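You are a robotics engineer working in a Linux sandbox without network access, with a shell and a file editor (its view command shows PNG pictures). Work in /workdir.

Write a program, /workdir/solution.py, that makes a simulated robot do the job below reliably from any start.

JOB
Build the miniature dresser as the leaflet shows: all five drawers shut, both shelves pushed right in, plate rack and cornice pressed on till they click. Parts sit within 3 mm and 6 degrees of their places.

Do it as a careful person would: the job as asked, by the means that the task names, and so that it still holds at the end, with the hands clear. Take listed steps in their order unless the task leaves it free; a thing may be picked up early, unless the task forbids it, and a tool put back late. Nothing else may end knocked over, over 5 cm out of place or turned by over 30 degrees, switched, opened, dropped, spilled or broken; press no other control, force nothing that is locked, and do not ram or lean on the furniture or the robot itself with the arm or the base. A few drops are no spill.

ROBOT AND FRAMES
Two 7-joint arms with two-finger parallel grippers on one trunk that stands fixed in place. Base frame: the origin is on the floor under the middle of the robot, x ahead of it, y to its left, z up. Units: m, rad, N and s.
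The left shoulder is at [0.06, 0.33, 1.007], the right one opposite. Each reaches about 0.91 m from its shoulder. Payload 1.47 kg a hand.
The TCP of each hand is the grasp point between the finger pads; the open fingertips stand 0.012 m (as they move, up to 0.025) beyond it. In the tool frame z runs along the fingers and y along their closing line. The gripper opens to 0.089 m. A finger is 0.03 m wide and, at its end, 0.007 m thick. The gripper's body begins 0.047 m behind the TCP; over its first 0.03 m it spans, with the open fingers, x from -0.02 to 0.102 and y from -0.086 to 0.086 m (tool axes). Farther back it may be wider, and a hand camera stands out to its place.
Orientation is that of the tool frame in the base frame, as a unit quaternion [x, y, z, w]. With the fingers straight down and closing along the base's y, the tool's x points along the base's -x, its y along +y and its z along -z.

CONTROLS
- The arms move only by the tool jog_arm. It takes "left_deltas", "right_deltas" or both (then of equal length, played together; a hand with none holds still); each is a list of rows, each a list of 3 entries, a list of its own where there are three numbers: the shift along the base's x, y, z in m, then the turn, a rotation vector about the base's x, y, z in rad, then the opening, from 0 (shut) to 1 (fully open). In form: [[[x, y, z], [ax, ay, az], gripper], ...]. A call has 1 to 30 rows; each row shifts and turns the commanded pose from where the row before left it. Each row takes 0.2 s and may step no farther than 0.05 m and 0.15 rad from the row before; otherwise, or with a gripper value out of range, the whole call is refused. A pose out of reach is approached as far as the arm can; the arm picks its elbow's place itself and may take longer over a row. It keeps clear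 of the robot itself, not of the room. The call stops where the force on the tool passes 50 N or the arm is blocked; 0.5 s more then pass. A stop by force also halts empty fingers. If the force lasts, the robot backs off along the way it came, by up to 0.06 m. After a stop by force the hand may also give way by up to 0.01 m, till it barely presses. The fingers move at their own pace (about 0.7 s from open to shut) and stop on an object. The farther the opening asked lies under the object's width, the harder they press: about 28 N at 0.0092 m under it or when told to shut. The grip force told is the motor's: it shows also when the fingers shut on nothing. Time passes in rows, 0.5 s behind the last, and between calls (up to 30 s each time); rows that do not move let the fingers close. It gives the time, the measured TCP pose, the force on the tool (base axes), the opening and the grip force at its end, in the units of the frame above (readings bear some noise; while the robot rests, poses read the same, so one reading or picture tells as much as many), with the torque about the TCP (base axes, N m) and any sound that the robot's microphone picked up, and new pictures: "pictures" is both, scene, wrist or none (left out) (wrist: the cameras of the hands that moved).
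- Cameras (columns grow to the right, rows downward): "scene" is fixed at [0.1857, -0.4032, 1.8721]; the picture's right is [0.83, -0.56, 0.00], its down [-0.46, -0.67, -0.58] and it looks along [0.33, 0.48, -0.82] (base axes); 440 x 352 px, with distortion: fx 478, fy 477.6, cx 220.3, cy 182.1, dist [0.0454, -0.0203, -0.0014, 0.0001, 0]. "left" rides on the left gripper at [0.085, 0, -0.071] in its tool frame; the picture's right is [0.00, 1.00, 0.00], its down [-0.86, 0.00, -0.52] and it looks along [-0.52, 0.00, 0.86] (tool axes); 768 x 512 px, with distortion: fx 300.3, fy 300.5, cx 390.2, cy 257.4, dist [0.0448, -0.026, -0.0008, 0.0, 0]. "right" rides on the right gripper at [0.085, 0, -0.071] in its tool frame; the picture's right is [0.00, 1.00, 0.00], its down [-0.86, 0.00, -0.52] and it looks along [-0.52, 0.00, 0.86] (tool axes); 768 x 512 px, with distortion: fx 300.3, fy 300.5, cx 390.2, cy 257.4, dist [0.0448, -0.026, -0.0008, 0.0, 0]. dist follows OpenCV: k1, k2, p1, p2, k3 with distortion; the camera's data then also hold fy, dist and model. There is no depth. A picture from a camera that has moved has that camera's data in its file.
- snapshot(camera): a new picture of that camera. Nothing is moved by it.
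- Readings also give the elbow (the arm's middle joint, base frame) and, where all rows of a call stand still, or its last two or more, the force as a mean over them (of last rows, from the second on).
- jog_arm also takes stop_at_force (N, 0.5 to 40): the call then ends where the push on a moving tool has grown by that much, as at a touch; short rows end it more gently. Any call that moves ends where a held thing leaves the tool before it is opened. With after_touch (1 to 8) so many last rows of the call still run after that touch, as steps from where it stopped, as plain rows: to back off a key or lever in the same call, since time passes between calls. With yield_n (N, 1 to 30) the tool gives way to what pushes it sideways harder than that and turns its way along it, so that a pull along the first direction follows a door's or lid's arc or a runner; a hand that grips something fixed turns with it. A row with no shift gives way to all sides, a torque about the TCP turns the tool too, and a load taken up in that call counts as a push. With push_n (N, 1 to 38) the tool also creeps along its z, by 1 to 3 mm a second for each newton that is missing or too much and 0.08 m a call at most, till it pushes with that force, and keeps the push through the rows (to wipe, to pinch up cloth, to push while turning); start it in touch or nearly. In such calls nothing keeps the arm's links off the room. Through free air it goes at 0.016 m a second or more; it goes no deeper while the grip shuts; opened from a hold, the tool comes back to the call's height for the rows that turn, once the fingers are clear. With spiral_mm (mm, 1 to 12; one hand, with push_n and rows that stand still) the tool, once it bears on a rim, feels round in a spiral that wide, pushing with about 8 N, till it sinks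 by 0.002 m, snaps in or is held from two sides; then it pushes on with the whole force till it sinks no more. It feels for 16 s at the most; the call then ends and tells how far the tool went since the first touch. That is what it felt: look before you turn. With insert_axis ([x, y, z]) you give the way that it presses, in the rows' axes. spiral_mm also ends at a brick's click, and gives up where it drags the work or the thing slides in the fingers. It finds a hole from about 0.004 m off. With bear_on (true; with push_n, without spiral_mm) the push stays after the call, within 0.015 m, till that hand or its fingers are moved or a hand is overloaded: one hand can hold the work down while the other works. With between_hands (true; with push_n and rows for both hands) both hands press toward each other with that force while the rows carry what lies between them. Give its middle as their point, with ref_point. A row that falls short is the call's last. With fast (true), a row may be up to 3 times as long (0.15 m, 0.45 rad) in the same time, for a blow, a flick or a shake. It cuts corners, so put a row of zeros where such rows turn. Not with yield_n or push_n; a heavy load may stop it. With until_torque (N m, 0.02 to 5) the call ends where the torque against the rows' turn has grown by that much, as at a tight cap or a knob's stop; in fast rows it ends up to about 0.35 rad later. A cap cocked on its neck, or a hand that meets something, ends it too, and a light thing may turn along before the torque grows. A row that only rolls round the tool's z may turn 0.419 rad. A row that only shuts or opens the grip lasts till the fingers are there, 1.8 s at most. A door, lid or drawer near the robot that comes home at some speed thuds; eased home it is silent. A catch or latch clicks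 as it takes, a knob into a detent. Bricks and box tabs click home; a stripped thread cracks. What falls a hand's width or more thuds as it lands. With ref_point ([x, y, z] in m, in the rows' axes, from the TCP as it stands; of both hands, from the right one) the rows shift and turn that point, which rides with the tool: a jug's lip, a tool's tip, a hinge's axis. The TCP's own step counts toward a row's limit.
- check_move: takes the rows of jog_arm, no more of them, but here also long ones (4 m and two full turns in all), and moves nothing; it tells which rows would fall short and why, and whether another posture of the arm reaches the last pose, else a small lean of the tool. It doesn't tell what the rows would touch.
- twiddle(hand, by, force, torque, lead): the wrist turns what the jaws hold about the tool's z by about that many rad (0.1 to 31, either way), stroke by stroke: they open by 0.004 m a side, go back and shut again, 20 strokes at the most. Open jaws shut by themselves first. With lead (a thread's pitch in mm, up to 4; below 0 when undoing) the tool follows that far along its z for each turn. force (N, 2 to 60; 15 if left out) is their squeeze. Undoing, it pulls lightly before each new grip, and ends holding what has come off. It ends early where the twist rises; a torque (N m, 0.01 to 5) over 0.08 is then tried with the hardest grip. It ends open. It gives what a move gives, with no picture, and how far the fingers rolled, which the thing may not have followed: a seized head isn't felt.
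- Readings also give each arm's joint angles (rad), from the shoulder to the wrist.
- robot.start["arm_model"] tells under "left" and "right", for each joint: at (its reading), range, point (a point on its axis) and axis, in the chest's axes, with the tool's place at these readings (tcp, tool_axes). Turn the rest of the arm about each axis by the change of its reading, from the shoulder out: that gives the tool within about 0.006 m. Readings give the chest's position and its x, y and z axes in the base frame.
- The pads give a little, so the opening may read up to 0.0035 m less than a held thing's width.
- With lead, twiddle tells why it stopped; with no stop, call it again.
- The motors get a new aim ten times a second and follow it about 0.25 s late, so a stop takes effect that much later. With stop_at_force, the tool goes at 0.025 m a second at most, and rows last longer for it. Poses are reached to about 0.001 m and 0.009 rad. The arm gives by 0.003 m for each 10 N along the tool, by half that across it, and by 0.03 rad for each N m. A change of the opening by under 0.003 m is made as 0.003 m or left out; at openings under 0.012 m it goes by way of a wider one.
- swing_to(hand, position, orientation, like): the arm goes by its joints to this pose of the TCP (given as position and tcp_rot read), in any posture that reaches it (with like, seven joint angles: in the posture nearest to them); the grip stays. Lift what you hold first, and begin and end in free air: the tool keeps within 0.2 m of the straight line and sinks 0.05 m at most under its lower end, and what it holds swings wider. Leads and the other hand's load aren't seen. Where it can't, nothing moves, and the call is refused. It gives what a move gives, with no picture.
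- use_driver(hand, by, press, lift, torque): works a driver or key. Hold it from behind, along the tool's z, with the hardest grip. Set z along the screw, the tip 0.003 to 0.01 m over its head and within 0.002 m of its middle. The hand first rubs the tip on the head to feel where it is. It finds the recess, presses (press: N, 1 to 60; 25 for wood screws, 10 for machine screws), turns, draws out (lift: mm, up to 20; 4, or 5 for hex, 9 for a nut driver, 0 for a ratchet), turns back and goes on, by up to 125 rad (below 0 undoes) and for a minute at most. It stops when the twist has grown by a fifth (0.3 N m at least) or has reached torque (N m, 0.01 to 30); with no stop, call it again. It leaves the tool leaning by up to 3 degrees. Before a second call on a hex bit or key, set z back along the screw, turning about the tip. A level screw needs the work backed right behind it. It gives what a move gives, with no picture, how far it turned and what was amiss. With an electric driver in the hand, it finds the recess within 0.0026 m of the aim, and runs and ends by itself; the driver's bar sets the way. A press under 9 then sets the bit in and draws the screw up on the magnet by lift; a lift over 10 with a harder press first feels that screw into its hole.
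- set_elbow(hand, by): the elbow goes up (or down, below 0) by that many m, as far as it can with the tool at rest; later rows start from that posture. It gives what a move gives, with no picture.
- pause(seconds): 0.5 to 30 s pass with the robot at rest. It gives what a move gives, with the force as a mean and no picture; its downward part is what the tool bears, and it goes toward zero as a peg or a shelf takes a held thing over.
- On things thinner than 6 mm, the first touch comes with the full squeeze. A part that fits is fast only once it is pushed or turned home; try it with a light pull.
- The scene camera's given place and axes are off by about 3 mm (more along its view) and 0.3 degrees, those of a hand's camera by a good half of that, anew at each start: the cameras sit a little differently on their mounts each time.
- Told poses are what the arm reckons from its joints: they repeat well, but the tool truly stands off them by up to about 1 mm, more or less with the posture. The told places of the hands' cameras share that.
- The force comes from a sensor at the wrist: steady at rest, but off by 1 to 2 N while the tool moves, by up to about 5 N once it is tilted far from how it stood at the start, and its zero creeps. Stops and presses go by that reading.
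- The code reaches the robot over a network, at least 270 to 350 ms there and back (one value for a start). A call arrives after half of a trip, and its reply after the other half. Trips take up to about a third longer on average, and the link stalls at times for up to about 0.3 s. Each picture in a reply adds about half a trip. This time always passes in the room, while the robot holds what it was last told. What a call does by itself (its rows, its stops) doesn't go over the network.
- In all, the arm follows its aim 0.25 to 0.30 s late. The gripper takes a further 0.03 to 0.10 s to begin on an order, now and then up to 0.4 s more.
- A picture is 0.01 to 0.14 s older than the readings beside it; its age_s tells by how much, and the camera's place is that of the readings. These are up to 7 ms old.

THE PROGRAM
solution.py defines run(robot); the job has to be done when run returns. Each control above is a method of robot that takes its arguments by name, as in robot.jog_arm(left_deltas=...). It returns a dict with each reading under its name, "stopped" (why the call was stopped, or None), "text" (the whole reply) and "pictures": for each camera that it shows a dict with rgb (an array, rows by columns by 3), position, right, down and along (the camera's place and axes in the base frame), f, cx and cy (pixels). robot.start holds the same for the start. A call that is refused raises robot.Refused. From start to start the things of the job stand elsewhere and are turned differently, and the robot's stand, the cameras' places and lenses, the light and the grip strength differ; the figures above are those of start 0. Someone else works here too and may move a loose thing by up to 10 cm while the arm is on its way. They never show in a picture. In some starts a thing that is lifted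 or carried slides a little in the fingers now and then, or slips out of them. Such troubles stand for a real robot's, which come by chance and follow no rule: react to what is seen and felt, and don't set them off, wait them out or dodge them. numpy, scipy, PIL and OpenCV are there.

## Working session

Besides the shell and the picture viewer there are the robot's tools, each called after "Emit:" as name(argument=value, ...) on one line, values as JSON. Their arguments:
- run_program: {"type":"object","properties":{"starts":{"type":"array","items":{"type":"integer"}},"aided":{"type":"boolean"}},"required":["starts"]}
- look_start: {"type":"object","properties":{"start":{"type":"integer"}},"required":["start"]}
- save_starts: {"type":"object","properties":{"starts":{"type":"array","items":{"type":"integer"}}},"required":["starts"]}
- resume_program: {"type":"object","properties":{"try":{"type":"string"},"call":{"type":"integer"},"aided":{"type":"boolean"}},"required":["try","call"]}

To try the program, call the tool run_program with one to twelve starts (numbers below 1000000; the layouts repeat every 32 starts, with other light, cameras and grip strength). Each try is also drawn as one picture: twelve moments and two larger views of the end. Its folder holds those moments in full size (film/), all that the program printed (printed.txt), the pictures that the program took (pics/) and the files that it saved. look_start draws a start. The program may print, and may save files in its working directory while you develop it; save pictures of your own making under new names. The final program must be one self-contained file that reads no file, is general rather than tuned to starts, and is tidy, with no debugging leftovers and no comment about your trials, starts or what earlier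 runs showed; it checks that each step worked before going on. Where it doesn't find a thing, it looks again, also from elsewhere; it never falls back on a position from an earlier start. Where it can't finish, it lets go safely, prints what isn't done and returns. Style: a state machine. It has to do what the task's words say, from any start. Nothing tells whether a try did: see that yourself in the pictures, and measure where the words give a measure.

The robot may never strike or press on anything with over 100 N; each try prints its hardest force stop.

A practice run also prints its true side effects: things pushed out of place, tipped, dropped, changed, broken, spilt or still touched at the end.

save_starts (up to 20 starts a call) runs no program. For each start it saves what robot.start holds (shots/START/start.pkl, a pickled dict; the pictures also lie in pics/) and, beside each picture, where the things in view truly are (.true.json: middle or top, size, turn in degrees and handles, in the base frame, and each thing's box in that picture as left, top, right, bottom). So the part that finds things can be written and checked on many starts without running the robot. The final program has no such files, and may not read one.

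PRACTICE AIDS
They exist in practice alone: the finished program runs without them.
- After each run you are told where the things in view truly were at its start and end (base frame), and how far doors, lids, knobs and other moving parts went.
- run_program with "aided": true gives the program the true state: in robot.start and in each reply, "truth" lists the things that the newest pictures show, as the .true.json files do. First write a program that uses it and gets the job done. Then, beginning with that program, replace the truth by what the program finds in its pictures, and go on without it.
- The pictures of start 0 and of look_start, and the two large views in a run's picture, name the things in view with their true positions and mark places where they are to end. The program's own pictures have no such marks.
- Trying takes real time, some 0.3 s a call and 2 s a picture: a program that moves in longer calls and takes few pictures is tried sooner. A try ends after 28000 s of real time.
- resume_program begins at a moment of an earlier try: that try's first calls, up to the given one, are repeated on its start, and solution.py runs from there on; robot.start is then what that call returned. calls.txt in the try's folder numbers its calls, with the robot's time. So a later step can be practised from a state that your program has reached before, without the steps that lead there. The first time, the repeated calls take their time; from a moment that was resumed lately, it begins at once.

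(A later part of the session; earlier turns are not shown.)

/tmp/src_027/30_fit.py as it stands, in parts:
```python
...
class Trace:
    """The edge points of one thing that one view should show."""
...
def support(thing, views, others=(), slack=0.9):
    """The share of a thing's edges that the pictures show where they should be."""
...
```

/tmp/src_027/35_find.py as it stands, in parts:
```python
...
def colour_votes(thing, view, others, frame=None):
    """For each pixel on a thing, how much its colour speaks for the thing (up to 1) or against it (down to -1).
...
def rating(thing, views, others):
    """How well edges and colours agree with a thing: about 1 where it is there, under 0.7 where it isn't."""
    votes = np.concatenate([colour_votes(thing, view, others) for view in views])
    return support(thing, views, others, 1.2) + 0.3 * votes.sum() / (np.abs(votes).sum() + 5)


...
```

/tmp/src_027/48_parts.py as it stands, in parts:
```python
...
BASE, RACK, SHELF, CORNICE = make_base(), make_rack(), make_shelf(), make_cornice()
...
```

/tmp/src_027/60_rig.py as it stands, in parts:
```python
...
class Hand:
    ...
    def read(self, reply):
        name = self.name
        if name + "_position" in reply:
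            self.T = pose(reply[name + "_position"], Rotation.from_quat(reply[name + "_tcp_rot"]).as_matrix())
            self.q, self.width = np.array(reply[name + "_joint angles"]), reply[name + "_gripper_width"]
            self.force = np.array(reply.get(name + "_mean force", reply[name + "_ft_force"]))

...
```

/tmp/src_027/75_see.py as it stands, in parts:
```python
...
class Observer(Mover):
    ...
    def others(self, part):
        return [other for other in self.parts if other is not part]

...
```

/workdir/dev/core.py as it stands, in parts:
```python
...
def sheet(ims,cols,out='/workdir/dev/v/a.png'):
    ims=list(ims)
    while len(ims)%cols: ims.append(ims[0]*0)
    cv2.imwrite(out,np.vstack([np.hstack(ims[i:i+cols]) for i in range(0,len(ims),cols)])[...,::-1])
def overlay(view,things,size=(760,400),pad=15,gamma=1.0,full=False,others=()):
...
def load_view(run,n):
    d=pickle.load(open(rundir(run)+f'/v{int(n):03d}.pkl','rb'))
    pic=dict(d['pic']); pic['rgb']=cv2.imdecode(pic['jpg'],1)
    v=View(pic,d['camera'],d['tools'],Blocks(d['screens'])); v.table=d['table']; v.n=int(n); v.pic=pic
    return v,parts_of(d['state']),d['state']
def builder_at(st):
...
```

View /workdir/dev/v/a.png

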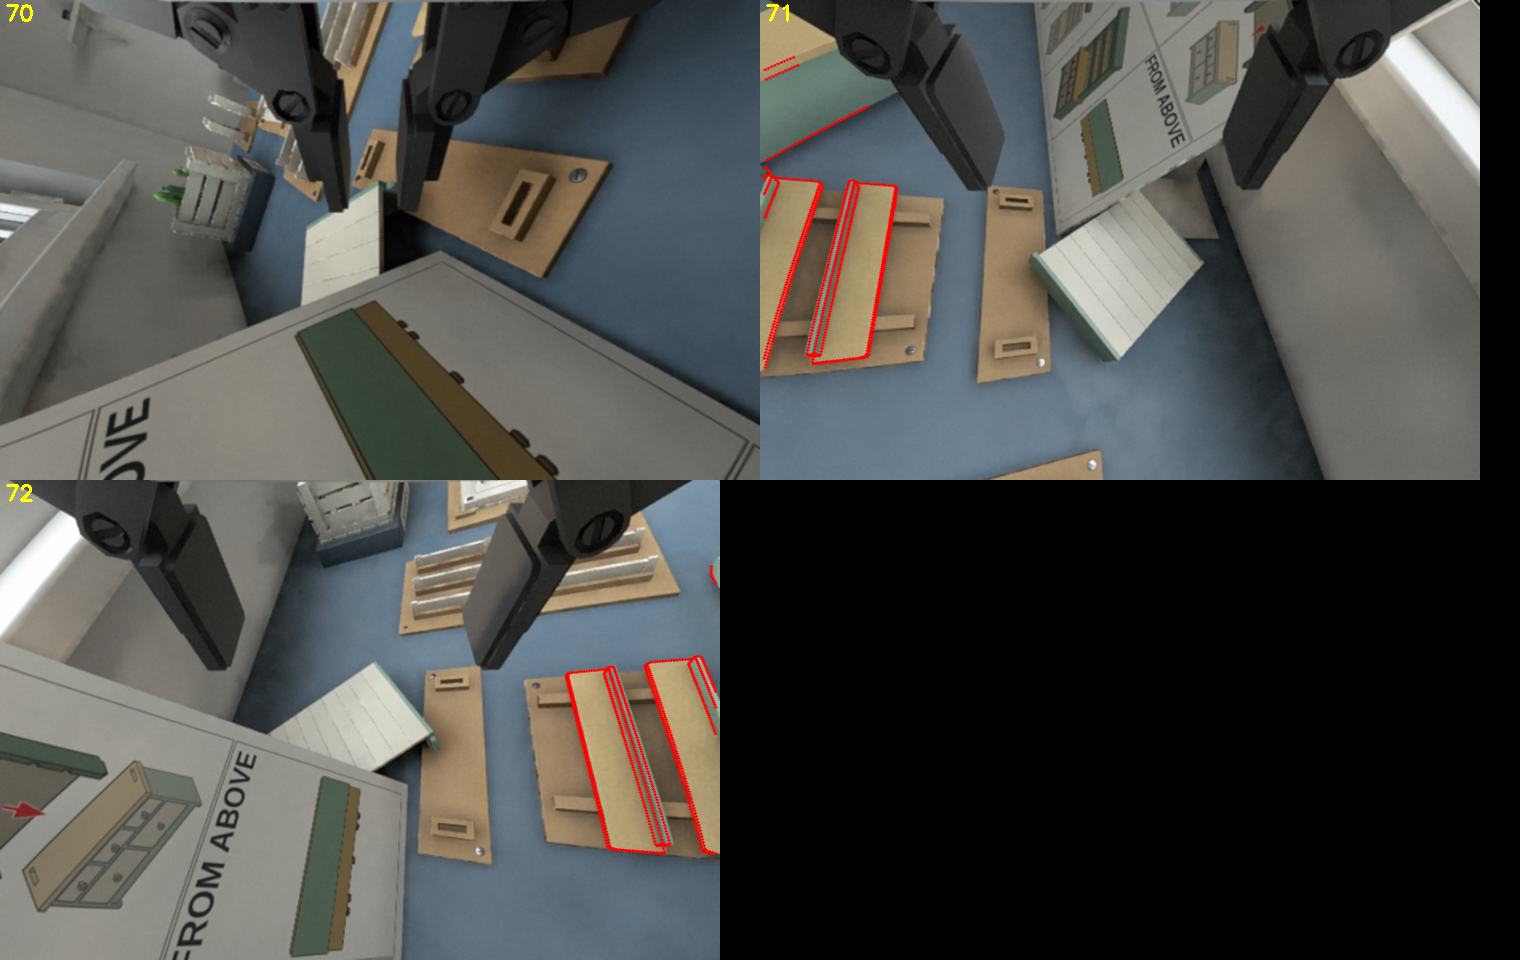

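```bash
cd /workdir; cat src/30_fit.py; cat src/35_find.py
```

```text
# ---------------------------------------------------------------- fitting shapes to pictures

class View:
    """A picture with its camera, and with the hands as they stood when it was taken."""

    def __init__(self, picture, camera, tools=None, screens=Blocks()):
        self.image = cv2.GaussianBlur(np.asarray(picture["rgb"], np.float32), (0, 0), 0.6)
        self.focus = np.array([picture["f"], picture.get("fy", picture["f"])])
        self.centre = np.array([picture["cx"], picture["cy"]])
        self.dist = picture.get("dist", np.zeros(5))
        self.camera, self.tools, self.screens, self.table = camera, tools, screens, None
        steps = np.linalg.norm(self.image[::4, 1:] - self.image[::4, :-1], axis=2)
        self.grain = max(1.0, float(np.median(steps)))
        self.white = np.percentile(self.image[::2, ::2], 99.9, axis=(0, 1))

    def pixels(self, q):
        """Where points in the camera's frame fall in the picture."""
        depth = np.maximum(q[..., 2], 1e-6)
        x, y = q[..., 0] / depth, q[..., 1] / depth
        k1, k2, p1, p2, k3 = self.dist
        r2 = x * x + y * y
        near = np.minimum(r2, 2.2)
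        swell = 1 + near * (k1 + near * (k2 + near * k3))
        return np.stack([x * swell + 2 * p1 * x * y + p2 * (near + 2 * x * x),
                         y * swell + p1 * (near + 2 * y * y) + 2 * p2 * x * y], -1) * self.focus + self.centre

    def inside(self, q, border=4):
        uv = self.pixels(q)
        size = np.array(self.image.shape[1::-1])
        return ((q[..., 2] > 0.02) & (np.hypot(q[..., 0], q[..., 1]) < 1.4 * q[..., 2])
                & (uv > border).all(-1) & (uv < size - 1 - border).all(-1))

    def shows(self, points, things=()):
        """Which points of the room are in the picture, and hidden by no hand and no given thing."""
        seen = self.inside(apply(inv(self.camera), points))
        for thing in things:
            if seen.any():
                back = inv(thing.pose_in(self))
                seen[seen] = ~thing.shape.hides(apply(back, self.camera[:3, 3]), apply(back, points[seen]))
        seen[seen] = ~self.screens.hides(self.camera[:3, 3], points[seen])
        return seen

    def sample(self, uv):
        uv = np.atleast_3d(uv).astype(np.float32) if uv.ndim == 3 else uv[None].astype(np.float32)
        return cv2.remap(self.image, uv[..., 0], uv[..., 1], cv2.INTER_CUBIC, borderMode=cv2.BORDER_REPLICATE)

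    def colours(self, points):
        if not len(points):
            return np.zeros((0, 3))
        return np.maximum(self.sample(self.pixels(apply(inv(self.camera), points)))[0], 1)


class Thing:
    """A shape and its pose: in the room, or in the tool's frame while a hand holds it."""

    def __init__(self, shape, T):
        self.shape, self.T, self.hand = shape, T, None

    def pose_in(self, view):
        return view.tools[self.hand] @ self.T if self.hand else self.T

    def at(self, T):
        other = copy.copy(self)
        other.T = T
        return other


class Trace:
    """The edge points of one thing that one view should show."""

    def __init__(self, thing, view, others=(), limit=700):
        self.thing, self.view = thing, view
        shape = thing.shape
        seen = view.shows(apply(thing.pose_in(view), shape.points), [thing, *others])
        self.points, self.dirs = shape.points[seen], shape.dirs[seen]
        self.place(view.camera)
        self.weight = np.clip(self.stretch / 500, 0, 1)
        a, b = cKDTree(self.uv).query_pairs(4.0, output_type="ndarray").T
        apart = np.abs(((self.uv[a] - self.uv[b]) * self.normal[a]).sum(1))
        crowded = (apart > 0.4) & (apart < 2.6) & (np.abs((self.normal[a] * self.normal[b]).sum(1)) > 0.95)
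        self.weight[np.union1d(a[crowded], b[crowded])] *= 0.25
        some = slice(None, None, max(1, int(np.ceil(len(self.points) / limit))))
        self.points, self.dirs, self.weight = self.points[some], self.dirs[some], self.weight[some]
        self.place(view.camera)

    def place(self, camera):
        """Projects the points; also how each moves across its edge as the thing or the camera moves."""
        M = inv(camera) @ self.thing.pose_in(self.view)
        q = apply(M, self.points)
        self.uv = self.view.pixels(q)
        slopes = np.stack([self.view.pixels(q + 1e-5 * e) - self.uv for e in np.eye(3)], 2) / 1e-5
        along = np.einsum("nij,nj->ni", slopes, self.dirs @ M[:3, :3].T)
        self.stretch = np.linalg.norm(along, axis=1) + 1e-9
        self.tangent = along / self.stretch[:, None]
        self.normal = self.tangent[:, ::-1] * (-1, 1)
        across = np.einsum("ni,nij->nj", self.normal, slopes)
        own = across @ M[:3, :3]
        self.by_thing = np.hstack([own, np.cross(self.points, own)])
        self.by_camera = -np.hstack([across, np.cross(q, across)])

    def edges(self, reach):
        """Looks across each edge, every half pixel: the offsets, and each step's place and strength."""
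        offsets = np.arange(-reach - 1, reach + 1.1, 0.5)
        line = self.uv[:, None] + self.normal[:, None] * offsets[:, None]
        profile = sum(self.view.sample(line + self.tangent[:, None] * s) for s in (-2, -0.7, 0.7, 2)) / 4
        slope = np.linalg.norm(profile[:, 2:] - profile[:, :-2], axis=2)
        before, here, after = slope[:, :-2], slope[:, 1:-1], slope[:, 2:]
        strength = np.where((here > before) & (here >= after), here ** 2 / (here ** 2 + (1.8 * self.view.grain) ** 2), 0)
        strength *= here > 0.35 * cv2.dilate(slope, np.ones((1, 11)))[:, 1:-1]
        fine = 0.25 * (before - after) / np.minimum(before - 2 * here + after, -1e-6)
        return offsets[2:-2], offsets[2:-2] + np.clip(fine, -0.25, 0.25), strength

    def match(self, reach):
        """For each point the offset of the likeliest edge, and its strength."""
        _, places, strength = self.edges(reach)
        best = (strength * np.exp(-0.5 * (places / (0.6 * reach)) ** 2)).argmax(1)
        rows = np.arange(len(best))
        return places[rows, best], strength[rows, best]


def traces_of(thing, views, others=(), limit=700):
    traces = [Trace(thing, view, [o for o in others if o is not thing], limit) for view in views]
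    return [trace for trace in traces if len(trace.points) >= 6]


def support(thing, views, others=(), slack=0.9):
    """The share of a thing's edges that the pictures show where they should be."""
    total = found = 0.0
    for trace in traces_of(thing, views, others, 400):
        places, strength = trace.match(2)
        found += (trace.weight * strength * np.exp(-0.5 * (places / slack) ** 2)).sum()
        total += trace.weight.sum()
    return found / (total + 4)


def search(thing, views, spread, others=(), count=1200):
    """Moves a thing, within the six spreads (own axes), to where most of its edges show."""
    traces = traces_of(thing, views, others, max(120, 500 // len(views)))
    if not traces:
        return
    rates = np.vstack([trace.by_thing for trace in traces]) * spread
    weight = np.concatenate([trace.weight for trace in traces])
    scale = max(1.0, np.sqrt((rates ** 2).sum(1).mean()))
    reach = int(min(45, np.percentile(np.abs(rates).sum(1), 90) + 3))
    peaks = np.vstack([trace.edges(reach)[2] for trace in traces]).astype(np.float32)
    random = np.random.default_rng(0)
    steps = random.uniform(-1, 1, (count, 6))
    steps[0] = 0
    for blur in (0.16 * scale, 0.09 * scale, 0.04 * scale, 0.0):
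        blur = max(blur, 0.8)
        table = peaks.copy()
        for k in range(1, min(int(5 * blur) + 1, peaks.shape[1])):
            fade = np.float32(np.exp(-0.5 * (k / 2 / blur) ** 2))
            table[:, k:] = np.maximum(table[:, k:], fade * peaks[:, :-k])
            table[:, :-k] = np.maximum(table[:, :-k], fade * peaks[:, k:])
        table = (table - table.mean(1, keepdims=True)) * weight[:, None]
        cells = np.clip(np.rint(2 * (steps @ rates.T + reach)).astype(int), 0, table.shape[1] - 1)
        scores = table[np.arange(len(table)), cells].sum(1)
        best = steps[np.argsort(-scores)[:count // 30]]
        steps = np.clip(np.vstack([best, np.repeat(best, 20, 0) + random.normal(0, blur / scale, (20 * len(best), 6))]), -1.2, 1.2)
    thing.T = nudge(thing.T, best[0] * spread)


def slide(thing, views, others=(), reach=0.03):
    """Moves a long thing along its length, which only its ends can tell, to where most of its edges show."""
    traces, start, scores = traces_of(thing, views, others, 300), thing.T, []
    shifts = np.arange(-reach, reach + 0.1 * MM, 1 * MM)
    for by in shifts:
        thing.T, score = start @ shift(x=by), -20 * abs(by)
        for trace in traces:
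            trace.place(trace.view.camera)
            places, strength = trace.match(3)
            score += (trace.weight * strength * np.exp(-0.5 * (places / 2) ** 2)).sum()
        scores.append(score)
    thing.T = start @ shift(x=shifts[np.argmax(scores)])


def refine(things, views, spreads, others=(), priors=None, wobble=None, reaches=(3, 2, 1.5, 1.5)):
    """Fits the things together. Each is drawn toward its prior pose as its six spreads allow.

    With wobble, each camera may be off by that much (m). Returns each thing's remaining doubt.
    """
    priors = priors or [thing.T.copy() for thing in things]
    everything = [*things, *(other for other in others if other not in things)]
    n = len(things)
    stiffness = 1 / np.concatenate([*spreads, *[np.repeat([wobble or 1e-7, 2.5 * (wobble or 1e-7)], 3)] * len(views)]) ** 2
    slips = np.zeros((len(views), 6))
    for i, reach in enumerate(reaches):
        if i in (0, 2):
            traces = [(k, trace) for k, thing in enumerate(things) for trace in traces_of(thing, views, everything)]
        H = np.diag(stiffness)
        g = stiffness * np.concatenate([*(offset(thing.T, prior) for thing, prior in zip(things, priors)), -slips.ravel()])
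        rows = []
        for k, trace in traces:
            v = views.index(trace.view)
            trace.place(nudge(trace.view.camera, slips[v]))
            places, strength = trace.match(reach)
            weight = trace.weight * strength
            J = np.zeros((len(places), len(g)))
            J[:, 6 * k:6 * k + 6], J[:, 6 * (n + v):6 * (n + v) + 6] = trace.by_thing, trace.by_camera
            rows.append((J, places, weight * min(1, 60 / (weight.sum() + 1e-9)) / 0.35 ** 2))
        step, normal = np.zeros(len(g)), H
        if rows:
            J, places, weight = (np.concatenate(part) for part in zip(*rows))
            for _ in range(4):
                robust = weight / (1 + ((places - J @ step) / (reach / 3)) ** 2)
                normal = H + J.T @ (J * robust[:, None])
                step = np.linalg.solve(normal, g + J.T @ (robust * places))
        for k, thing in enumerate(things):
            thing.T = nudge(thing.T, step[6 * k:6 * k + 6])
        slips += step[6 * n:].reshape(-1, 6)
    return np.sqrt(np.diag(np.linalg.inv(normal)))[:6 * n].reshape(n, 6)


def spread(mm, degrees):
    """Six spreads from shifts in mm and turns in degrees, each one number or three."""
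    return np.concatenate([np.ones(3) * mm * MM, np.ones(3) * degrees * DEG]) + 1e-7


def lying(thing, mm, degrees):
    """A thing's six spreads, from shifts and turns that are given in the room's axes."""
    shares = np.abs(thing.T[:3, :3].T)
    return spread(shares @ np.broadcast_to(mm, 3), shares @ np.broadcast_to(degrees, 3))


# ---------------------------------------------------------------- finding shapes in pictures

def edge_field(view):
    """For each pixel a complex number: how clear an edge is there, and twice the heading that it has if level."""
    gx, gy = (cv2.Sobel(view.image, cv2.CV_32F, *order, scale=0.125) for order in ((1, 0), (0, 1)))
    tensor = (gx * gx - gy * gy).sum(2) + 2j * (gx * gy).sum(2)
    size = np.abs(tensor).astype(np.float32) + 1e-6
    clear = size / (size + (1.2 * view.grain) ** 2) * size / cv2.dilate(size, np.ones((3, 3)))
    across = np.sqrt(tensor / size)
    rows, columns = np.indices(size.shape)
    x, y = (columns - view.centre[0]) / view.focus[0], (rows - view.centre[1]) / view.focus[1]
    normal = np.stack([across.real, across.imag, -x * across.real - y * across.imag], -1) @ view.camera[:2, :3].T
    field = -(normal[..., 0] + 1j * normal[..., 1]) ** 2
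    field *= clear / (np.abs(field) + 1e-9)
    return np.dstack([field.real, field.imag]).astype(np.float32)


class Relief:
    """The edges of some views, laid over a level grid at any height."""

    def __init__(self, views, low, high, rim, cell=2 * MM):
        self.views, self.cell, self.low = views, cell, np.asarray(low[:2]) - rim
        self.rim = round(rim / cell)
        self.shape = tuple(np.rint((np.asarray(high[:2]) + rim - self.low) / cell).astype(int))
        self.spots = np.moveaxis(np.indices(self.shape), 0, -1) * cell + self.low
        self.fields, self.layers = [self.prepare(view) for view in views], {}

    def prepare(self, view):
        """A view's widened edges, with a weight that is zero where a hand is in the way."""
        middle = np.append(self.spots.mean((0, 1)), TABLE_TOP)
        blur = np.clip(0.8 * self.cell * view.focus[0] / np.linalg.norm(view.camera[:3, 3] - middle), 1, 2.5)
        field = cv2.GaussianBlur(edge_field(view), (0, 0), blur) * (1.6 * blur)
        field /= np.maximum(1, np.linalg.norm(field, axis=2, keepdims=True))
        height, width = field.shape[:2]
        uv = np.moveaxis(np.mgrid[2:height:4, 2:width:4][::-1], 0, -1)
        rays = np.dstack([(uv - view.centre) / view.focus, np.ones(uv.shape[:2])]).reshape(-1, 3)
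        free = ~view.screens.hides(view.camera[:3, 3], apply(view.camera, rays * 2))
        free = cv2.resize(free.reshape(uv.shape[:2]).astype(np.float32), (width, height))[..., None]
        return np.dstack([field * free, free]).astype(np.float32)

    def layer(self, number):
        if number not in self.layers:
            points = np.dstack([self.spots, np.full(self.shape, number * self.cell)])[::4, ::4]
            total = np.zeros((*self.shape, 3), np.float32)
            to_fine = np.float32([[4, 0, 0], [0, 4, 0]])
            for view, field in zip(self.views, self.fields):
                q = apply(inv(view.camera), points)
                sharpness = np.minimum(1, (self.cell * view.focus[0] / np.linalg.norm(q, axis=2) / 2) ** 2)
                coarse = np.dstack([view.pixels(q), sharpness * (np.hypot(q[..., 0], q[..., 1]) < 1.5 * q[..., 2])])
                fine = cv2.warpAffine(np.clip(coarse, -1e4, 1e4).astype(np.float32), to_fine, self.shape[::-1],
                                      borderMode=cv2.BORDER_REPLICATE)
                total += cv2.remap(field, fine[..., 0], fine[..., 1], cv2.INTER_LINEAR) * fine[..., 2:]
            self.layers[number] = np.ascontiguousarray(np.moveaxis(total[..., :2] / (total[..., 2:] + 0.05), 2, 0))
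        return self.layers[number]

    def candidates(self, shape, rest, yaws, count):
        """The likeliest poses of a shape that lies as in rest, but shifted and turned; each with a score."""
        points, dirs = apply(rest, shape.points), shape.dirs @ rest[:3, :3].T
        eyes = apply(inv(rest), [rest[:3, 3] + 0.3 * EZ + 0.15 * level(a) for a in np.arange(5) * 72 * DEG])
        shown = np.mean([~shape.hides(eye, shape.points) for eye in eyes], 0) > 0.7
        usable = np.flatnonzero(shown & (np.abs(dirs[:, 2]) < 0.5))
        usable = np.random.default_rng(0).permutation(usable)[:70]
        points, slants = points[usable], 2 * np.arctan2(dirs[usable, 1], dirs[usable, 0])
        layers = [self.layer(round(z / self.cell)) for z in points[:, 2]]
        rows, columns = np.array(self.shape) - 2 * self.rim
        best, best_yaw = np.full((rows, columns), -np.inf, np.float32), np.zeros((rows, columns))
        for yaw in yaws:
            score = np.zeros((rows, columns), np.float32)
            cells = np.clip(np.rint(apply(turn(EZ * yaw), points)[:, :2] / self.cell).astype(int), -self.rim, self.rim) + self.rim
            for layer, (i, j), slant in zip(layers, cells, slants + 2 * yaw):
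                for plane, share in zip(layer, (np.cos(slant), np.sin(slant))):
                    cv2.scaleAdd(plane[i:i + rows, j:j + columns], share, score, score)
            best_yaw[score > best] = yaw
            best = np.maximum(best, score)
        peaks = np.argwhere(best == cv2.dilate(best, np.ones((9, 9))))
        peaks = peaks[np.argsort(-best[tuple(peaks.T)])[:count]]
        return [(best[i, j] / len(points), upright(*self.spots[i + self.rim, j + self.rim], 0, best_yaw[i, j]) @ rest) for i, j in peaks]


# Each colour's warmth and greenness, taken against the table's, and how much the warmth varies.
TINTS = {"table": (0.0, 0.0, 0.08), "green": (0.29, 0.125, 0.1), "white": (0.39, 0.0, 0.1), "beige": (0.55, 0.025, 0.11),
         "yellow": (0.77, 0.075, 0.14), "brown": (0.85, 0.01, 0.15), "tan": (0.75, 0.02, 0.17)}


def tint(colours):
    red, green, blue = np.log(colours + 6).T
    return np.column_stack([red - blue, green - (red + blue) / 2])


def table_tint(view, bench):
    """The tint of the bare table in a view, or None if too little of it shows."""
    spots = apply(bench, np.random.default_rng(0).uniform((0, -1, 0), (0.4, 0, 0), (1500, 3)))
    tints = tint(view.colours(spots[view.shows(spots)]))
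    bluest = tints[tints[:, 0] < min(-0.1, np.percentile(tints[:, 0], 60))] if len(tints) else tints
    return np.median(bluest, 0) if len(bluest) > 60 else None


def colour_votes(thing, view, others, frame=None):
    """For each pixel on a thing, how much its colour speaks for the thing (up to 1) or against it (down to -1).

    Strong light washes the parts out to white, and the darker table only to a light blue.
    """
    T = thing.pose_in(view)
    q = apply(inv(view.camera) @ (T if frame is None else frame), thing.shape.corners(5 * MM))
    if q[:, 2].min() < 0.02:
        return np.zeros(0)
    step = max(1 / view.focus[0], np.ptp(q[:, :2] / q[:, 2:], axis=0).prod() ** 0.5 / 90)
    x, y = (np.arange(max(-1.3, line.min()), min(1.3, line.max()), step) for line in (q[:, :2] / q[:, 2:]).T)
    rays = np.stack(np.meshgrid(x, y, [1.0]), -1).reshape(-1, 3)
    own = inv(T) @ view.camera
    solids, depth = thing.shape.first_hit(own[:3, 3], rays @ own[:3, :3].T)
    spots = apply(view.camera, rays[solids >= 0] * depth[solids >= 0, None])
    seen = view.shows(spots, [other for other in others if other is not thing])
    colours = view.colours(spots[seen])
    tints = tint(colours) - view.table

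    def density(expected):
        return np.exp(-0.5 * (((tints[:, 0] - expected[..., 0]) / expected[..., 2]) ** 2 + ((tints[:, 1] - expected[..., 1]) / 0.035) ** 2))
    expected = np.array([TINTS[colour] for colour in thing.shape.colours])[solids[solids >= 0][seen]]
    odds = np.log(density(expected) + 0.02) - np.log(2 * density(np.array(TINTS["table"])) + 0.15)
    washed = (colours > 0.9 * view.white).any(1) & (tints[:, 0] > 0.15)
    return np.clip(odds / 2, np.where(washed, 0.4, -1), 1) * (colours.max(1) > 18)


def rating(thing, views, others):
    """How well edges and colours agree with a thing: about 1 where it is there, under 0.7 where it isn't."""
    votes = np.concatenate([colour_votes(thing, view, others) for view in views])
    return support(thing, views, others, 1.2) + 0.3 * votes.sum() / (np.abs(votes).sum() + 5)


def facing_votes(thing, twin, view, others):
    """How much more a view speaks for a thing as it is than for the same thing turned by twin."""
    def votes(one, frame):
        total = 0.5 * colour_votes(one, view, others, frame).sum()
        for trace in traces_of(one, [view], others, 9999):
            places, strength = trace.match(2)
            total += (trace.weight * (strength * np.exp(-0.5 * (places / 1.2) ** 2) - 0.55)).sum()
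        return total

    margins = []
    for T in (thing.T, thing.T @ twin):
        one = thing.at(T)
        refine([one], [view], [spread(1, 1)], others, reaches=(2, 1.5))
        margins.append(votes(one, one.pose_in(view)) - votes(one.at(one.T @ twin), one.pose_in(view)))
    return (margins[0] - margins[1]) / 2


def knob_votes(drawer, twin, view, others):
    """How much more a view speaks for a drawer as it is than for the same one turned by twin, going by its brown knob."""
    spots = np.array(list(itertools.product((-1.5, -0.75, 0, 0.75, 1.5), (-5.5, -4.5, -3.5), (-1.5, 0, 1.5)))) * MM + EZ * drawer.shape.centre[2]

    def votes(T):
        eye = apply(inv(T), view.camera[:3, 3])
        points = np.array([apply(T, spots + EX * aside) for aside in (0, -6.5 * MM, 6.5 * MM)])
        seen = view.shows(points.reshape(-1, 3), others).reshape(3, -1).all(0) & ~Blocks(drawer.kind.blocks.rows[:-1]).hides(eye, spots)
        if seen.mean() < 0.6:
            return 0
        warmth = np.array([tint(view.colours(line[seen]))[:, 0] for line in points])
        contrast, ray = np.percentile(warmth[0] - warmth[1:].max(0), 80), eye - spots.mean(0)
        would_show = abs(unit(ray)[0]) < 0.75 and np.linalg.norm(ray) < 0.4
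        return 130 * (contrast > 0.16) - 65 * (contrast < 0.08 and would_show)
    return votes(drawer.pose_in(view)) - votes(drawer.pose_in(view) @ twin)
```

```bash
cd /workdir; cat > /tmp/t1.py <<'E'
exec(open('/workdir/dev/core.py').read())
v,_,st=load_view('27/11',70)
_,parts,st0=load_view('27/11',69)
rack=[p for p in parts if p.kind is RACK][0]
w=builder_at(st0)
rack=[p for p in w.parts if p.kind is RACK][0]
ims=[]
for n in (70,71,72):
    v,_,_=load_view('27/11',n)
    print(n,rating(rack,[v],w.others(rack)),support(rack,[v],w.others(rack)),len(Trace(rack,v,w.others(rack),5000).uv),colour_votes(rack,v,w.parts).mean(),len(colour_votes(rack,v,w.parts)))
    ims.append(overlay(v,[rack,w.leaflet] if n==70 else [rack],(760,480),full=n==70,others=w.others(rack)))
sheet(ims,2)
E
python3 /tmp/t1.py
```

```text
70 0.3536031664977072 0.2850708729258653 449 0.013618682402092156 2990
71 0.6320694017986853 0.24231365552525322 453 0.8232081433881375 3375
72 0.7953786714586388 0.47018679972461974 521 0.7613471658080718 3025
```

View /workdir/dev/v/a.png

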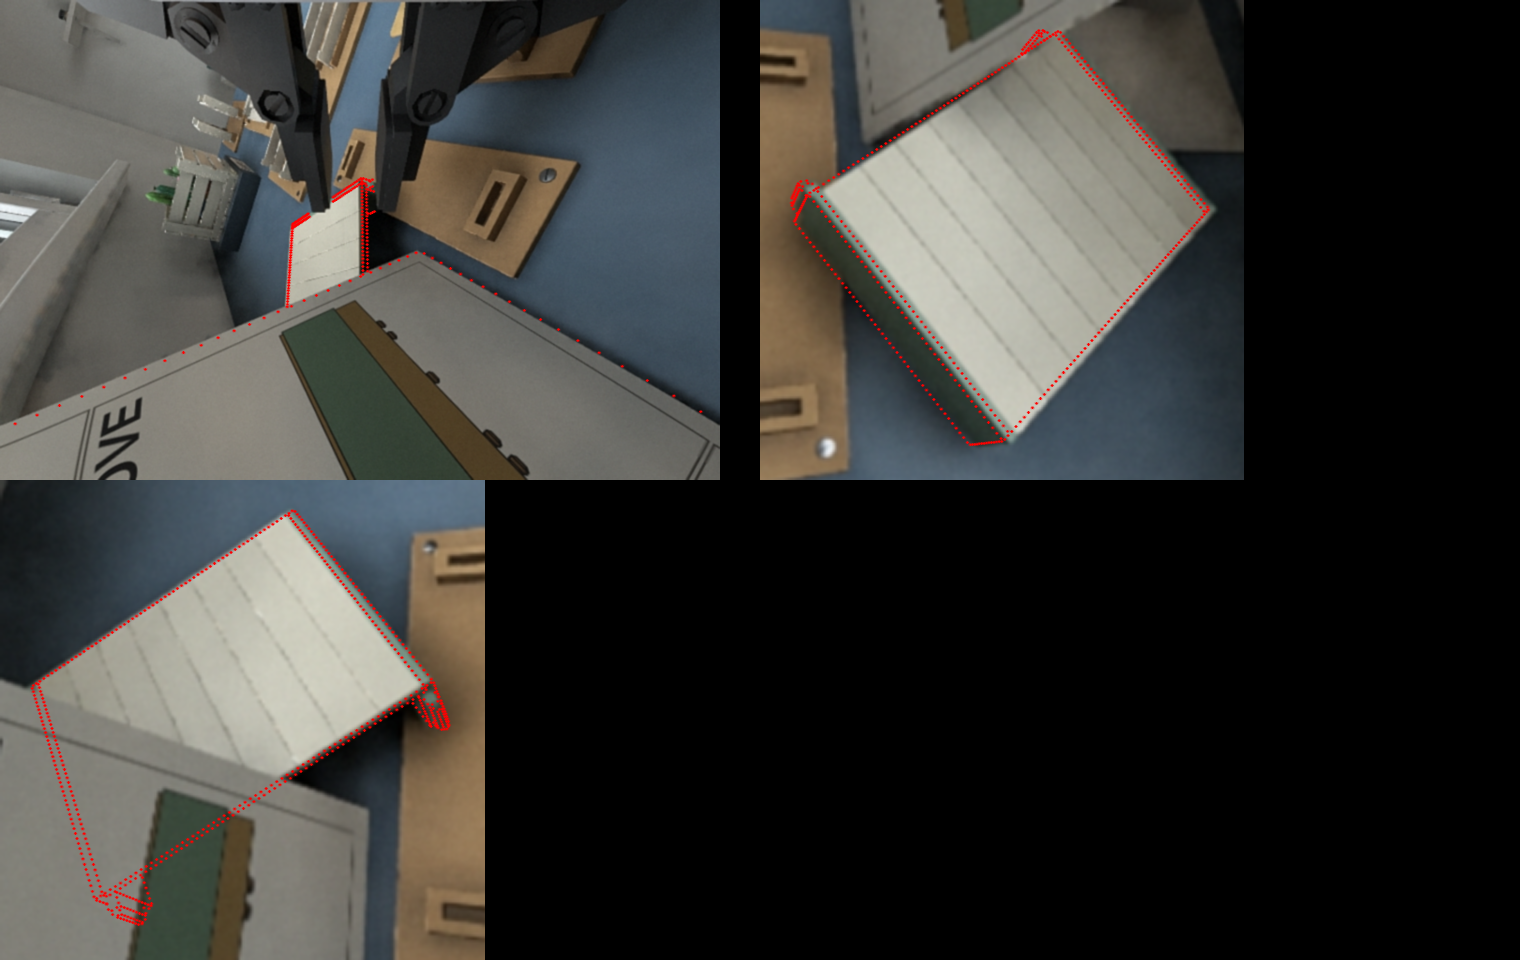

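```bash
cd /workdir; cat src/70_work.py src/60_rig.py
```

```text
# ---------------------------------------------------------------- moving about

class Part(Thing):
    """A part as it is believed to lie. Facing sums up the votes against its being the other way round.

    Burden is what it costs to put it aside. Needs is the room that has to be cleared before a hand can take it.
    """

    def __init__(self, kind, T):
        super().__init__(kind.shape, T)
        self.kind = self.plain = kind
        self.facing, self.looks, self.pinched, self.tries = 0.0, 0, 0.0, 0
        self.failed_grips, self.old_places = [], []
        self.burden, self.needs = 10 if kind is RACK else 3, Blocks()
        self.twin = turned_about(np.eye(4), kind.middle, np.eye(3)[np.abs(T[2, :3]).argmax()] * np.pi)


class Mover:
    """Knows where things are and moves the hands among them."""

    def __init__(self, robot):
        self.rig = Rig(robot)
        self.hands = self.rig.hands
        self.parts, self.parking, self.gone = [], {}, []
        self.bench = self.leaflet = None
        self.fixtures = self.room = self.unknown = Blocks()

    def furnish(self, bench, leaflet):
        self.bench, self.leaflet = Part(BENCH, bench), Part(LEAFLET, leaflet)
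        self.fixtures = (HOLDERS + SURROUNDINGS).at(bench) + LEAFLET.blocks.at(leaflet)
        self.room = STAND + BENCH.blocks.at(bench) + self.fixtures
        for hand, side in zip(self.hands, (1, -1)):
            if hand not in self.parking:
                planner = Planner(hand, self.room, OPEN)
                spots = [pose((0.36, y * side, 1.12), axes(-EZ, level(yaw * DEG))) for y in (0.3, 0.25) for yaw in range(0, 360, 45)]
                self.parking[hand] = min(filter(None, (planner.best([T]) for T in spots)), key=lambda way: way.cost).first

    def holder(self, part):
        return next((hand for hand in self.hands if hand.name == part.hand), None)

    def load(self, hand):
        return next((part for part in self.parts if part.hand == hand.name), None)

    def where(self, part):
        return self.holder(part).T @ part.T if part.hand else part.T

    def lose(self, part):
        """Forgets a part, but keeps in mind where to look for it first."""
        self.gone.append(apply(self.where(part), part.shape.centre))
        self.parts.remove(part)

    def blocks_of(self, skip=()):
        return sum((part.kind.blocks.at(self.where(part)) for part in self.parts if part not in skip), Blocks())

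    def planner(self, hand, width=None, skip=(), mate=None, loaded=True):
        """A planner for this hand. The other arm counts as the given blocks, else as parked unless it holds something."""
        other, load = self.rig.other(hand), self.load(hand)
        if mate is None:
            mate = other.blocks() if self.load(other) not in (None, *skip) else other.blocks(self.parking[other], OPEN)
        obstacles = self.room + self.unknown + self.blocks_of([load, *skip]) + mate
        return Planner(hand, obstacles, hand.width if width is None else width, load if loaded else None)

    def over_table(self, points, inset):
        spot = apply(inv(self.bench.T), points)
        return ((spot > BENCH.shape.low + inset) & (spot < BENCH.shape.high - inset))[..., :2].all(-1)

    def check(self, hand, stopped=None):
        """Raises a trouble if the hand has lost its load or was stopped."""
        load = self.load(hand)
        if load and hand.width < max(0.35 * load.pinched, load.pinched - 12 * MM):
            self.lose(load)
            raise Trouble(f"the {load.kind.name} has slipped out of the {hand.name} hand")
        if stopped:
            raise Trouble(f"the {hand.name} arm was stopped ({stopped[:100]})")

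    def jog(self, hand, poses, pace=0.015, **options):
        """Moves a tool through poses. An empty hand that is stopped only because it comes off something goes on."""
        stopped = self.rig.jog(hand, poses, pace, **options)
        if stopped and "left the tool" in stopped and not self.load(hand):
            stopped = self.rig.jog(hand, poses[-1:], pace, **options)
        self.check(hand, stopped)

    def touch(self, hand, T, force, pace=0.002):
        """Moves slowly toward a pose until the force has grown by so much. Tells whether it has."""
        stopped = self.rig.jog(hand, [T], pace, stop_at_force=force)
        self.check(hand)
        return bool(stopped)

    def make_way(self, hand, way):
        """Parks the other arm if it is empty and too near a way of this one."""
        mate = self.rig.other(hand)
        beside = Planner(hand, mate.blocks(), hand.width, self.load(hand))
        ahead = np.linspace(way.first, way.last, 4)
        if min(beside.arm_gap(ahead).min() + 0.01, beside.hand_gap(hand.arm.frames(ahead)[3]).min()) < 0.015:
            self.park(mate)

    def park(self, hand):
        if not self.load(hand) and joint_distance(hand.q, self.parking[hand]) > 0.3:
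            planner = self.planner(hand, mate=self.rig.other(hand).blocks())
            self.swing_along(hand, planner.route(self.parking[hand]), self.parking[hand])

    def swing_along(self, hand, route, goal, T=None):
        """Swings an arm through postures to a goal. A posture that it doesn't get to is shunned for a while."""
        q = goal
        try:
            if route is None:
                raise Blocked(f"the {hand.name} arm has no free way")
            for q in route:
                self.check(hand, self.rig.swing(hand, q, T if q is route[-1] else None))
        except Blocked:
            hand.shunned.append(q)
            raise

    def glide(self, hand, tools):
        """Takes the hand to the first of the tool poses in straight moves, as low as it can. Tells whether it did."""
        planner = self.planner(hand, mate=self.rig.other(hand).blocks())
        start, end = hand.T, tools[0]
        margin = min(0.012, planner.hand_gap([start, end]).min() - 1 * MM)
        other_way = turn(EZ * np.pi) if np.abs(rotvec(end @ inv(start))[2]) > 1.5 else None
        for rise, detour in itertools.product((0.0, 0.025, 0.05, 0.09, 0.14), (False, True)):
            if detour and other_way is None:
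                continue
            top = max(start[2, 3], end[2, 3]) + rise
            A, B = (moved(T, EZ * (top - T[2, 3])) for T in (start, end))
            half = blend(A, B, 0.5)
            path = [A, pose(half[:3, 3], (other_way @ half)[:3, :3]) if detour else half, B, end]
            if planner.hand_gap(between([start, *path], 0.008, 0.06)).min() > margin and planner.follows([start, *path, *tools], 1.5):
                self.jog(hand, path, 0.025)
                return planner.follows([hand.T, *tools])
        return False

    def travel(self, hand, way):
        """Brings the hand to where a way begins. What it holds stays low and over the table if it can."""
        mate, load = self.rig.other(hand), self.load(hand)
        self.make_way(hand, way)
        if (load or joint_distance(hand.q, way.first) < 0.35) and self.glide(hand, way.tools):
            return

        def kept_safe(tools):
            spot = placed(tools, apply(load.T, [load.shape.centre]))[:, 0]
            return self.over_table(spot, 0.03) & (spot[:, 2] < TABLE_TOP + 0.3)
        route = self.planner(hand, mate=mate.blocks()).route(way.first, load and kept_safe)
        if route is None:
            self.park(mate)
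            planner = self.planner(hand, mate=mate.blocks())
            route = (load and planner.route(way.first, kept_safe)) or planner.route(way.first)
        self.swing_along(hand, route, way.first, way.tools[0])

    def begin(self, hand, way, opening):
        """Brings an empty hand to where a way begins, and opens it so far."""
        if opening < hand.asked - 0.5 * MM:
            self.rig.grip(hand, opening)
        self.travel(hand, way)
        if opening > hand.asked + 0.5 * MM:
            self.rig.grip(hand, opening)

    def arrive(self, choose):
        """Begins the option that choose gives, choosing anew if the arm is blocked. Gives that option, or None."""
        for _ in range(3):
            option = choose()
            with contextlib.suppress(Blocked):
                if option:
                    self.begin(option.hand, option.way, option.opening)
                return option
        return None

    def vantage(self, hand, points, sights, skip, mate=None, screens=Blocks()):
        """The best option for a look at the points, or None. A sight is a heading, a downward slope, a distance and a cost."""
        planner, middle = self.planner(hand, OPEN, mate=mate), np.mean(points, 0)
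        screens = screens + self.blocks_of(skip) + LEAFLET.blocks.at(self.leaflet.T)
        options = []
        for azimuth, slope, distance, cost in sights:
            ray = level(azimuth) * np.cos(slope) - EZ * np.sin(slope)
            eye = middle - ray * distance
            hidden = screens.hides(eye, points - 2 * MM * ray).mean()
            for roll in (0, 45, -45, 90, -90, 135, -135, 180):
                camera = pose(eye, axes(ray, level(azimuth) + EZ)) @ turn(EZ * roll * DEG) @ turn(-EX * 6 * DEG)
                options.append((cost + 8 * hidden + abs(roll) / 200, camera @ inv(hand.mount)))
        options.sort(key=lambda option: option[0])
        room = planner.hand_gap([T for _, T in options])
        best = None
        for cost, T in [option for option, free in zip(options, room) if free > 0.02][:80]:
            if best and cost + 0.6 > best.cost:
                break
            way = planner.best([T])
            if way and (not best or cost + 0.4 * way.cost < best.cost):
                best = SimpleNamespace(hand=hand, way=way, opening=OPEN, cost=cost + 0.4 * way.cost)
        return best


# ---------------------------------------------------------------- the robot

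class Trouble(Exception):
    """A step didn't go as it should."""


class Blocked(Trouble):
    """An arm can't get to a posture."""


class Hand:
    """One arm with its gripper and its camera, as last read. Aim is the pose that the tool was last told."""

    # The balls that cover the arm: the link that carries each, its place from that link's joint and its radius (mm).
    # They run from the foot to the hand. The last ones cover what stands out sideways, and are mirrored for the left arm.
    BALLS = np.array([(0, 0, 0, -150, 75), (0, 0, 0, 0, 90), (2, 0, 0, 117, 65), (2, 0, 0, 205, 65), (3, 0, 5, 0, 75),
                      (3, -62, 0, 75, 65), (3, -78, 0, 144, 60), (3, -78, 0, 205, 60), (3, -78, 0, 274, 50), (5, 0, 5, 0, 70), (5, -50, 0, 0, 65),
                      (1, 0, 65, 0, 68), (1, 0, 70, 95, 62), (3, 0, -70, 0, 68), (3, -68, -60, 45, 64),
                      (4, 0, -45, -105, 45), (4, 0, -55, -55, 45), (4, 0, -50, 0, 56)])
    RADII = BALLS[:, 4] * MM

    def __init__(self, name, start):
        self.name, self.arm = name, Arm(start["arm_model"][name], start["chest position"])
        self.asked, self.mount, self.tints, self.shunned = OPEN, MOUNT, [], []
        self.read(start)
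        self.aim = self.T

    def read(self, reply):
        name = self.name
        if name + "_position" in reply:
            self.T = pose(reply[name + "_position"], Rotation.from_quat(reply[name + "_tcp_rot"]).as_matrix())
            self.q, self.width = np.array(reply[name + "_joint angles"]), reply[name + "_gripper_width"]
            self.force = np.array(reply.get(name + "_mean force", reply[name + "_ft_force"]))

    def reckon_aim(self, stopped):
        """A stop makes the pose reached the aim. Otherwise only an arm that presses on something stands off its aim."""
        if stopped:
            self.aim = self.T
        elif np.linalg.norm(self.force) < 3:
            self.aim = blend(self.aim, self.T, 0.2) if near(self.aim, self.T, 1.5, 1) else self.T

    def links(self, q):
        """For rows of joint angles: the centres of the balls that cover the arm, and the tool's poses."""
        R, elbow, wrist, tool = self.arm.frames(q)
        joints = [self.arm.shoulder] * 3 + [elbow, wrist, wrist]
        places = self.BALLS[:, 1:4] * (1, self.arm.sign[0], 1) * MM
        return np.stack([joints[link] + R[link] @ place for link, place in zip(self.BALLS[:, 0], places)], 1), tool

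    def blocks(self, q=None, width=None):
        """The arm and the hand as an obstacle, as they stand or in the given posture."""
        centres, tool = self.links(self.q if q is None else q)
        blades, rest = hand_blocks(round((self.width if width is None else width) / MM))
        return (blades + rest).at(self.T if q is None else tool[0]) + Blocks(
            (pose(centre), (0, 0, 0), radius) for centre, radius in zip(centres[0], self.RADII))

    def screens(self):
        """What of the arm and the hand can hide things."""
        centres = self.links(self.q)[0][0]
        blades, rest = hand_blocks(round(self.width / MM))
        rods = [Blocks.rod(centres[a], centres[b], 0.05) for a, b in ((1, 4), (5, 9), (9, 10))]
        return sum(rods, (blades + rest).at(self.T, 0.8 * MM))


class Rig:
    """Talks to the robot and keeps its readings."""

    def __init__(self, robot):
        self.robot = robot
        self.left, self.right = self.hands = Hand("left", robot.start), Hand("right", robot.start)
        self.reply, self.clicks = robot.start, 0

    def other(self, hand):
        return self.right if hand is self.left else self.left

    def call(self, control, **arguments):
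        try:
            self.reply = getattr(self.robot, control)(**arguments)
        except self.robot.Refused as refusal:
            raise Blocked(f"the robot refused a move ({refusal})") from None
        for hand in self.hands:
            hand.read(self.reply)
        self.clicks += any(sound in str(self.reply.get("heard")) for sound in ("snap", "click"))
        return self.reply.get("stopped")

    def rows(self, hand, rows, **options):
        """Plays rows of a shift and a turn. Tells why the robot stopped short, if it did."""
        for start in range(0, len(rows), 30):
            deltas, aim = [], hand.aim
            for step, spin_by in rows[start:start + 30]:
                deltas.append([list(map(float, step)), list(map(float, spin_by)), min(1.0, float(hand.asked / OPEN))])
                aim = moved(turned_about(aim, aim[:3, 3], spin_by), step)
            stopped = self.call("jog_arm", **{hand.name + "_deltas": deltas}, **options)
            hand.aim = aim
            hand.reckon_aim(stopped)
            if stopped:
                self.other(hand).reckon_aim(False)
                return stopped
        return None

    def jog(self, hand, poses, pace=0.015, **options):
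        """Moves the tool straight from pose to pose, and lets it come to rest."""
        rows, last = [], hand.aim
        for T in poses:
            step, spin_by = T[:3, 3] - last[:3, 3], rotvec(T @ inv(last))
            count = int(np.ceil(max(np.linalg.norm(step) / pace, np.linalg.norm(spin_by) / min(0.13, 10 * pace), 1e-3)))
            rows += [(step / count, spin_by / count)] * count
            last = T
        return self.rows(hand, rows + [(np.zeros(3), np.zeros(3))], **options)

    def grip(self, hand, width):
        hand.asked = min(OPEN, width)
        return self.rows(hand, [(np.zeros(3), np.zeros(3))] * 2)

    def swing(self, hand, q, T=None, splits=2):
        """Swings an arm to a posture; in two halves if the robot finds no way there at once."""
        T = hand.arm.tool(q) if T is None else T
        try:
            stopped = self.call("swing_to", hand=hand.name, position=T[:3, 3].tolist(),
                                orientation=Rotation.from_matrix(T[:3, :3]).as_quat().tolist(), like=q.tolist())
        except Blocked:
            if not splits:
                raise
            return self.swing(hand, (hand.q + q) / 2, None, splits - 1) or self.swing(hand, q, T, splits - 1)
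        hand.aim = T if near(T, hand.T, 1.5, 1) else hand.T
        if not stopped and joint_distance(hand.q, q) > 0.6:
            raise Blocked(f"the {hand.name} arm has taken another posture")
        return stopped

    def view_of(self, picture, hand=None):
        told = pose(picture["position"], Rotation.from_matrix(
            np.column_stack([picture["right"], picture["down"], picture["along"]])).as_matrix())
        tools = {each.name: each.T for each in self.hands}
        if hand:
            tools[hand.name] = hand.T = told @ inv(MOUNT)
        screens = self.left.screens() + self.right.screens()
        return View(picture, hand.T @ hand.mount if hand else told, tools, screens)

    def snap(self, hand):
        self.call("snapshot", camera=hand.name)
        return self.view_of(self.reply["pictures"][hand.name], hand)

    def calibrate(self, hand, picture):
        """Finds where the camera truly sits from where it shows the fingers. Tells whether it did."""
        fingers, view = Thing(finger_outline(hand.width), np.eye(4)), View(picture, MOUNT)
        search(fingers, [view], spread(7, 0), count=3000)
        refine([fingers], [view], [spread(3, 0)], priors=[np.eye(4)])
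        hand.mount = inv(fingers.T) @ MOUNT
        return support(fingers, [view]) > 0.6
```

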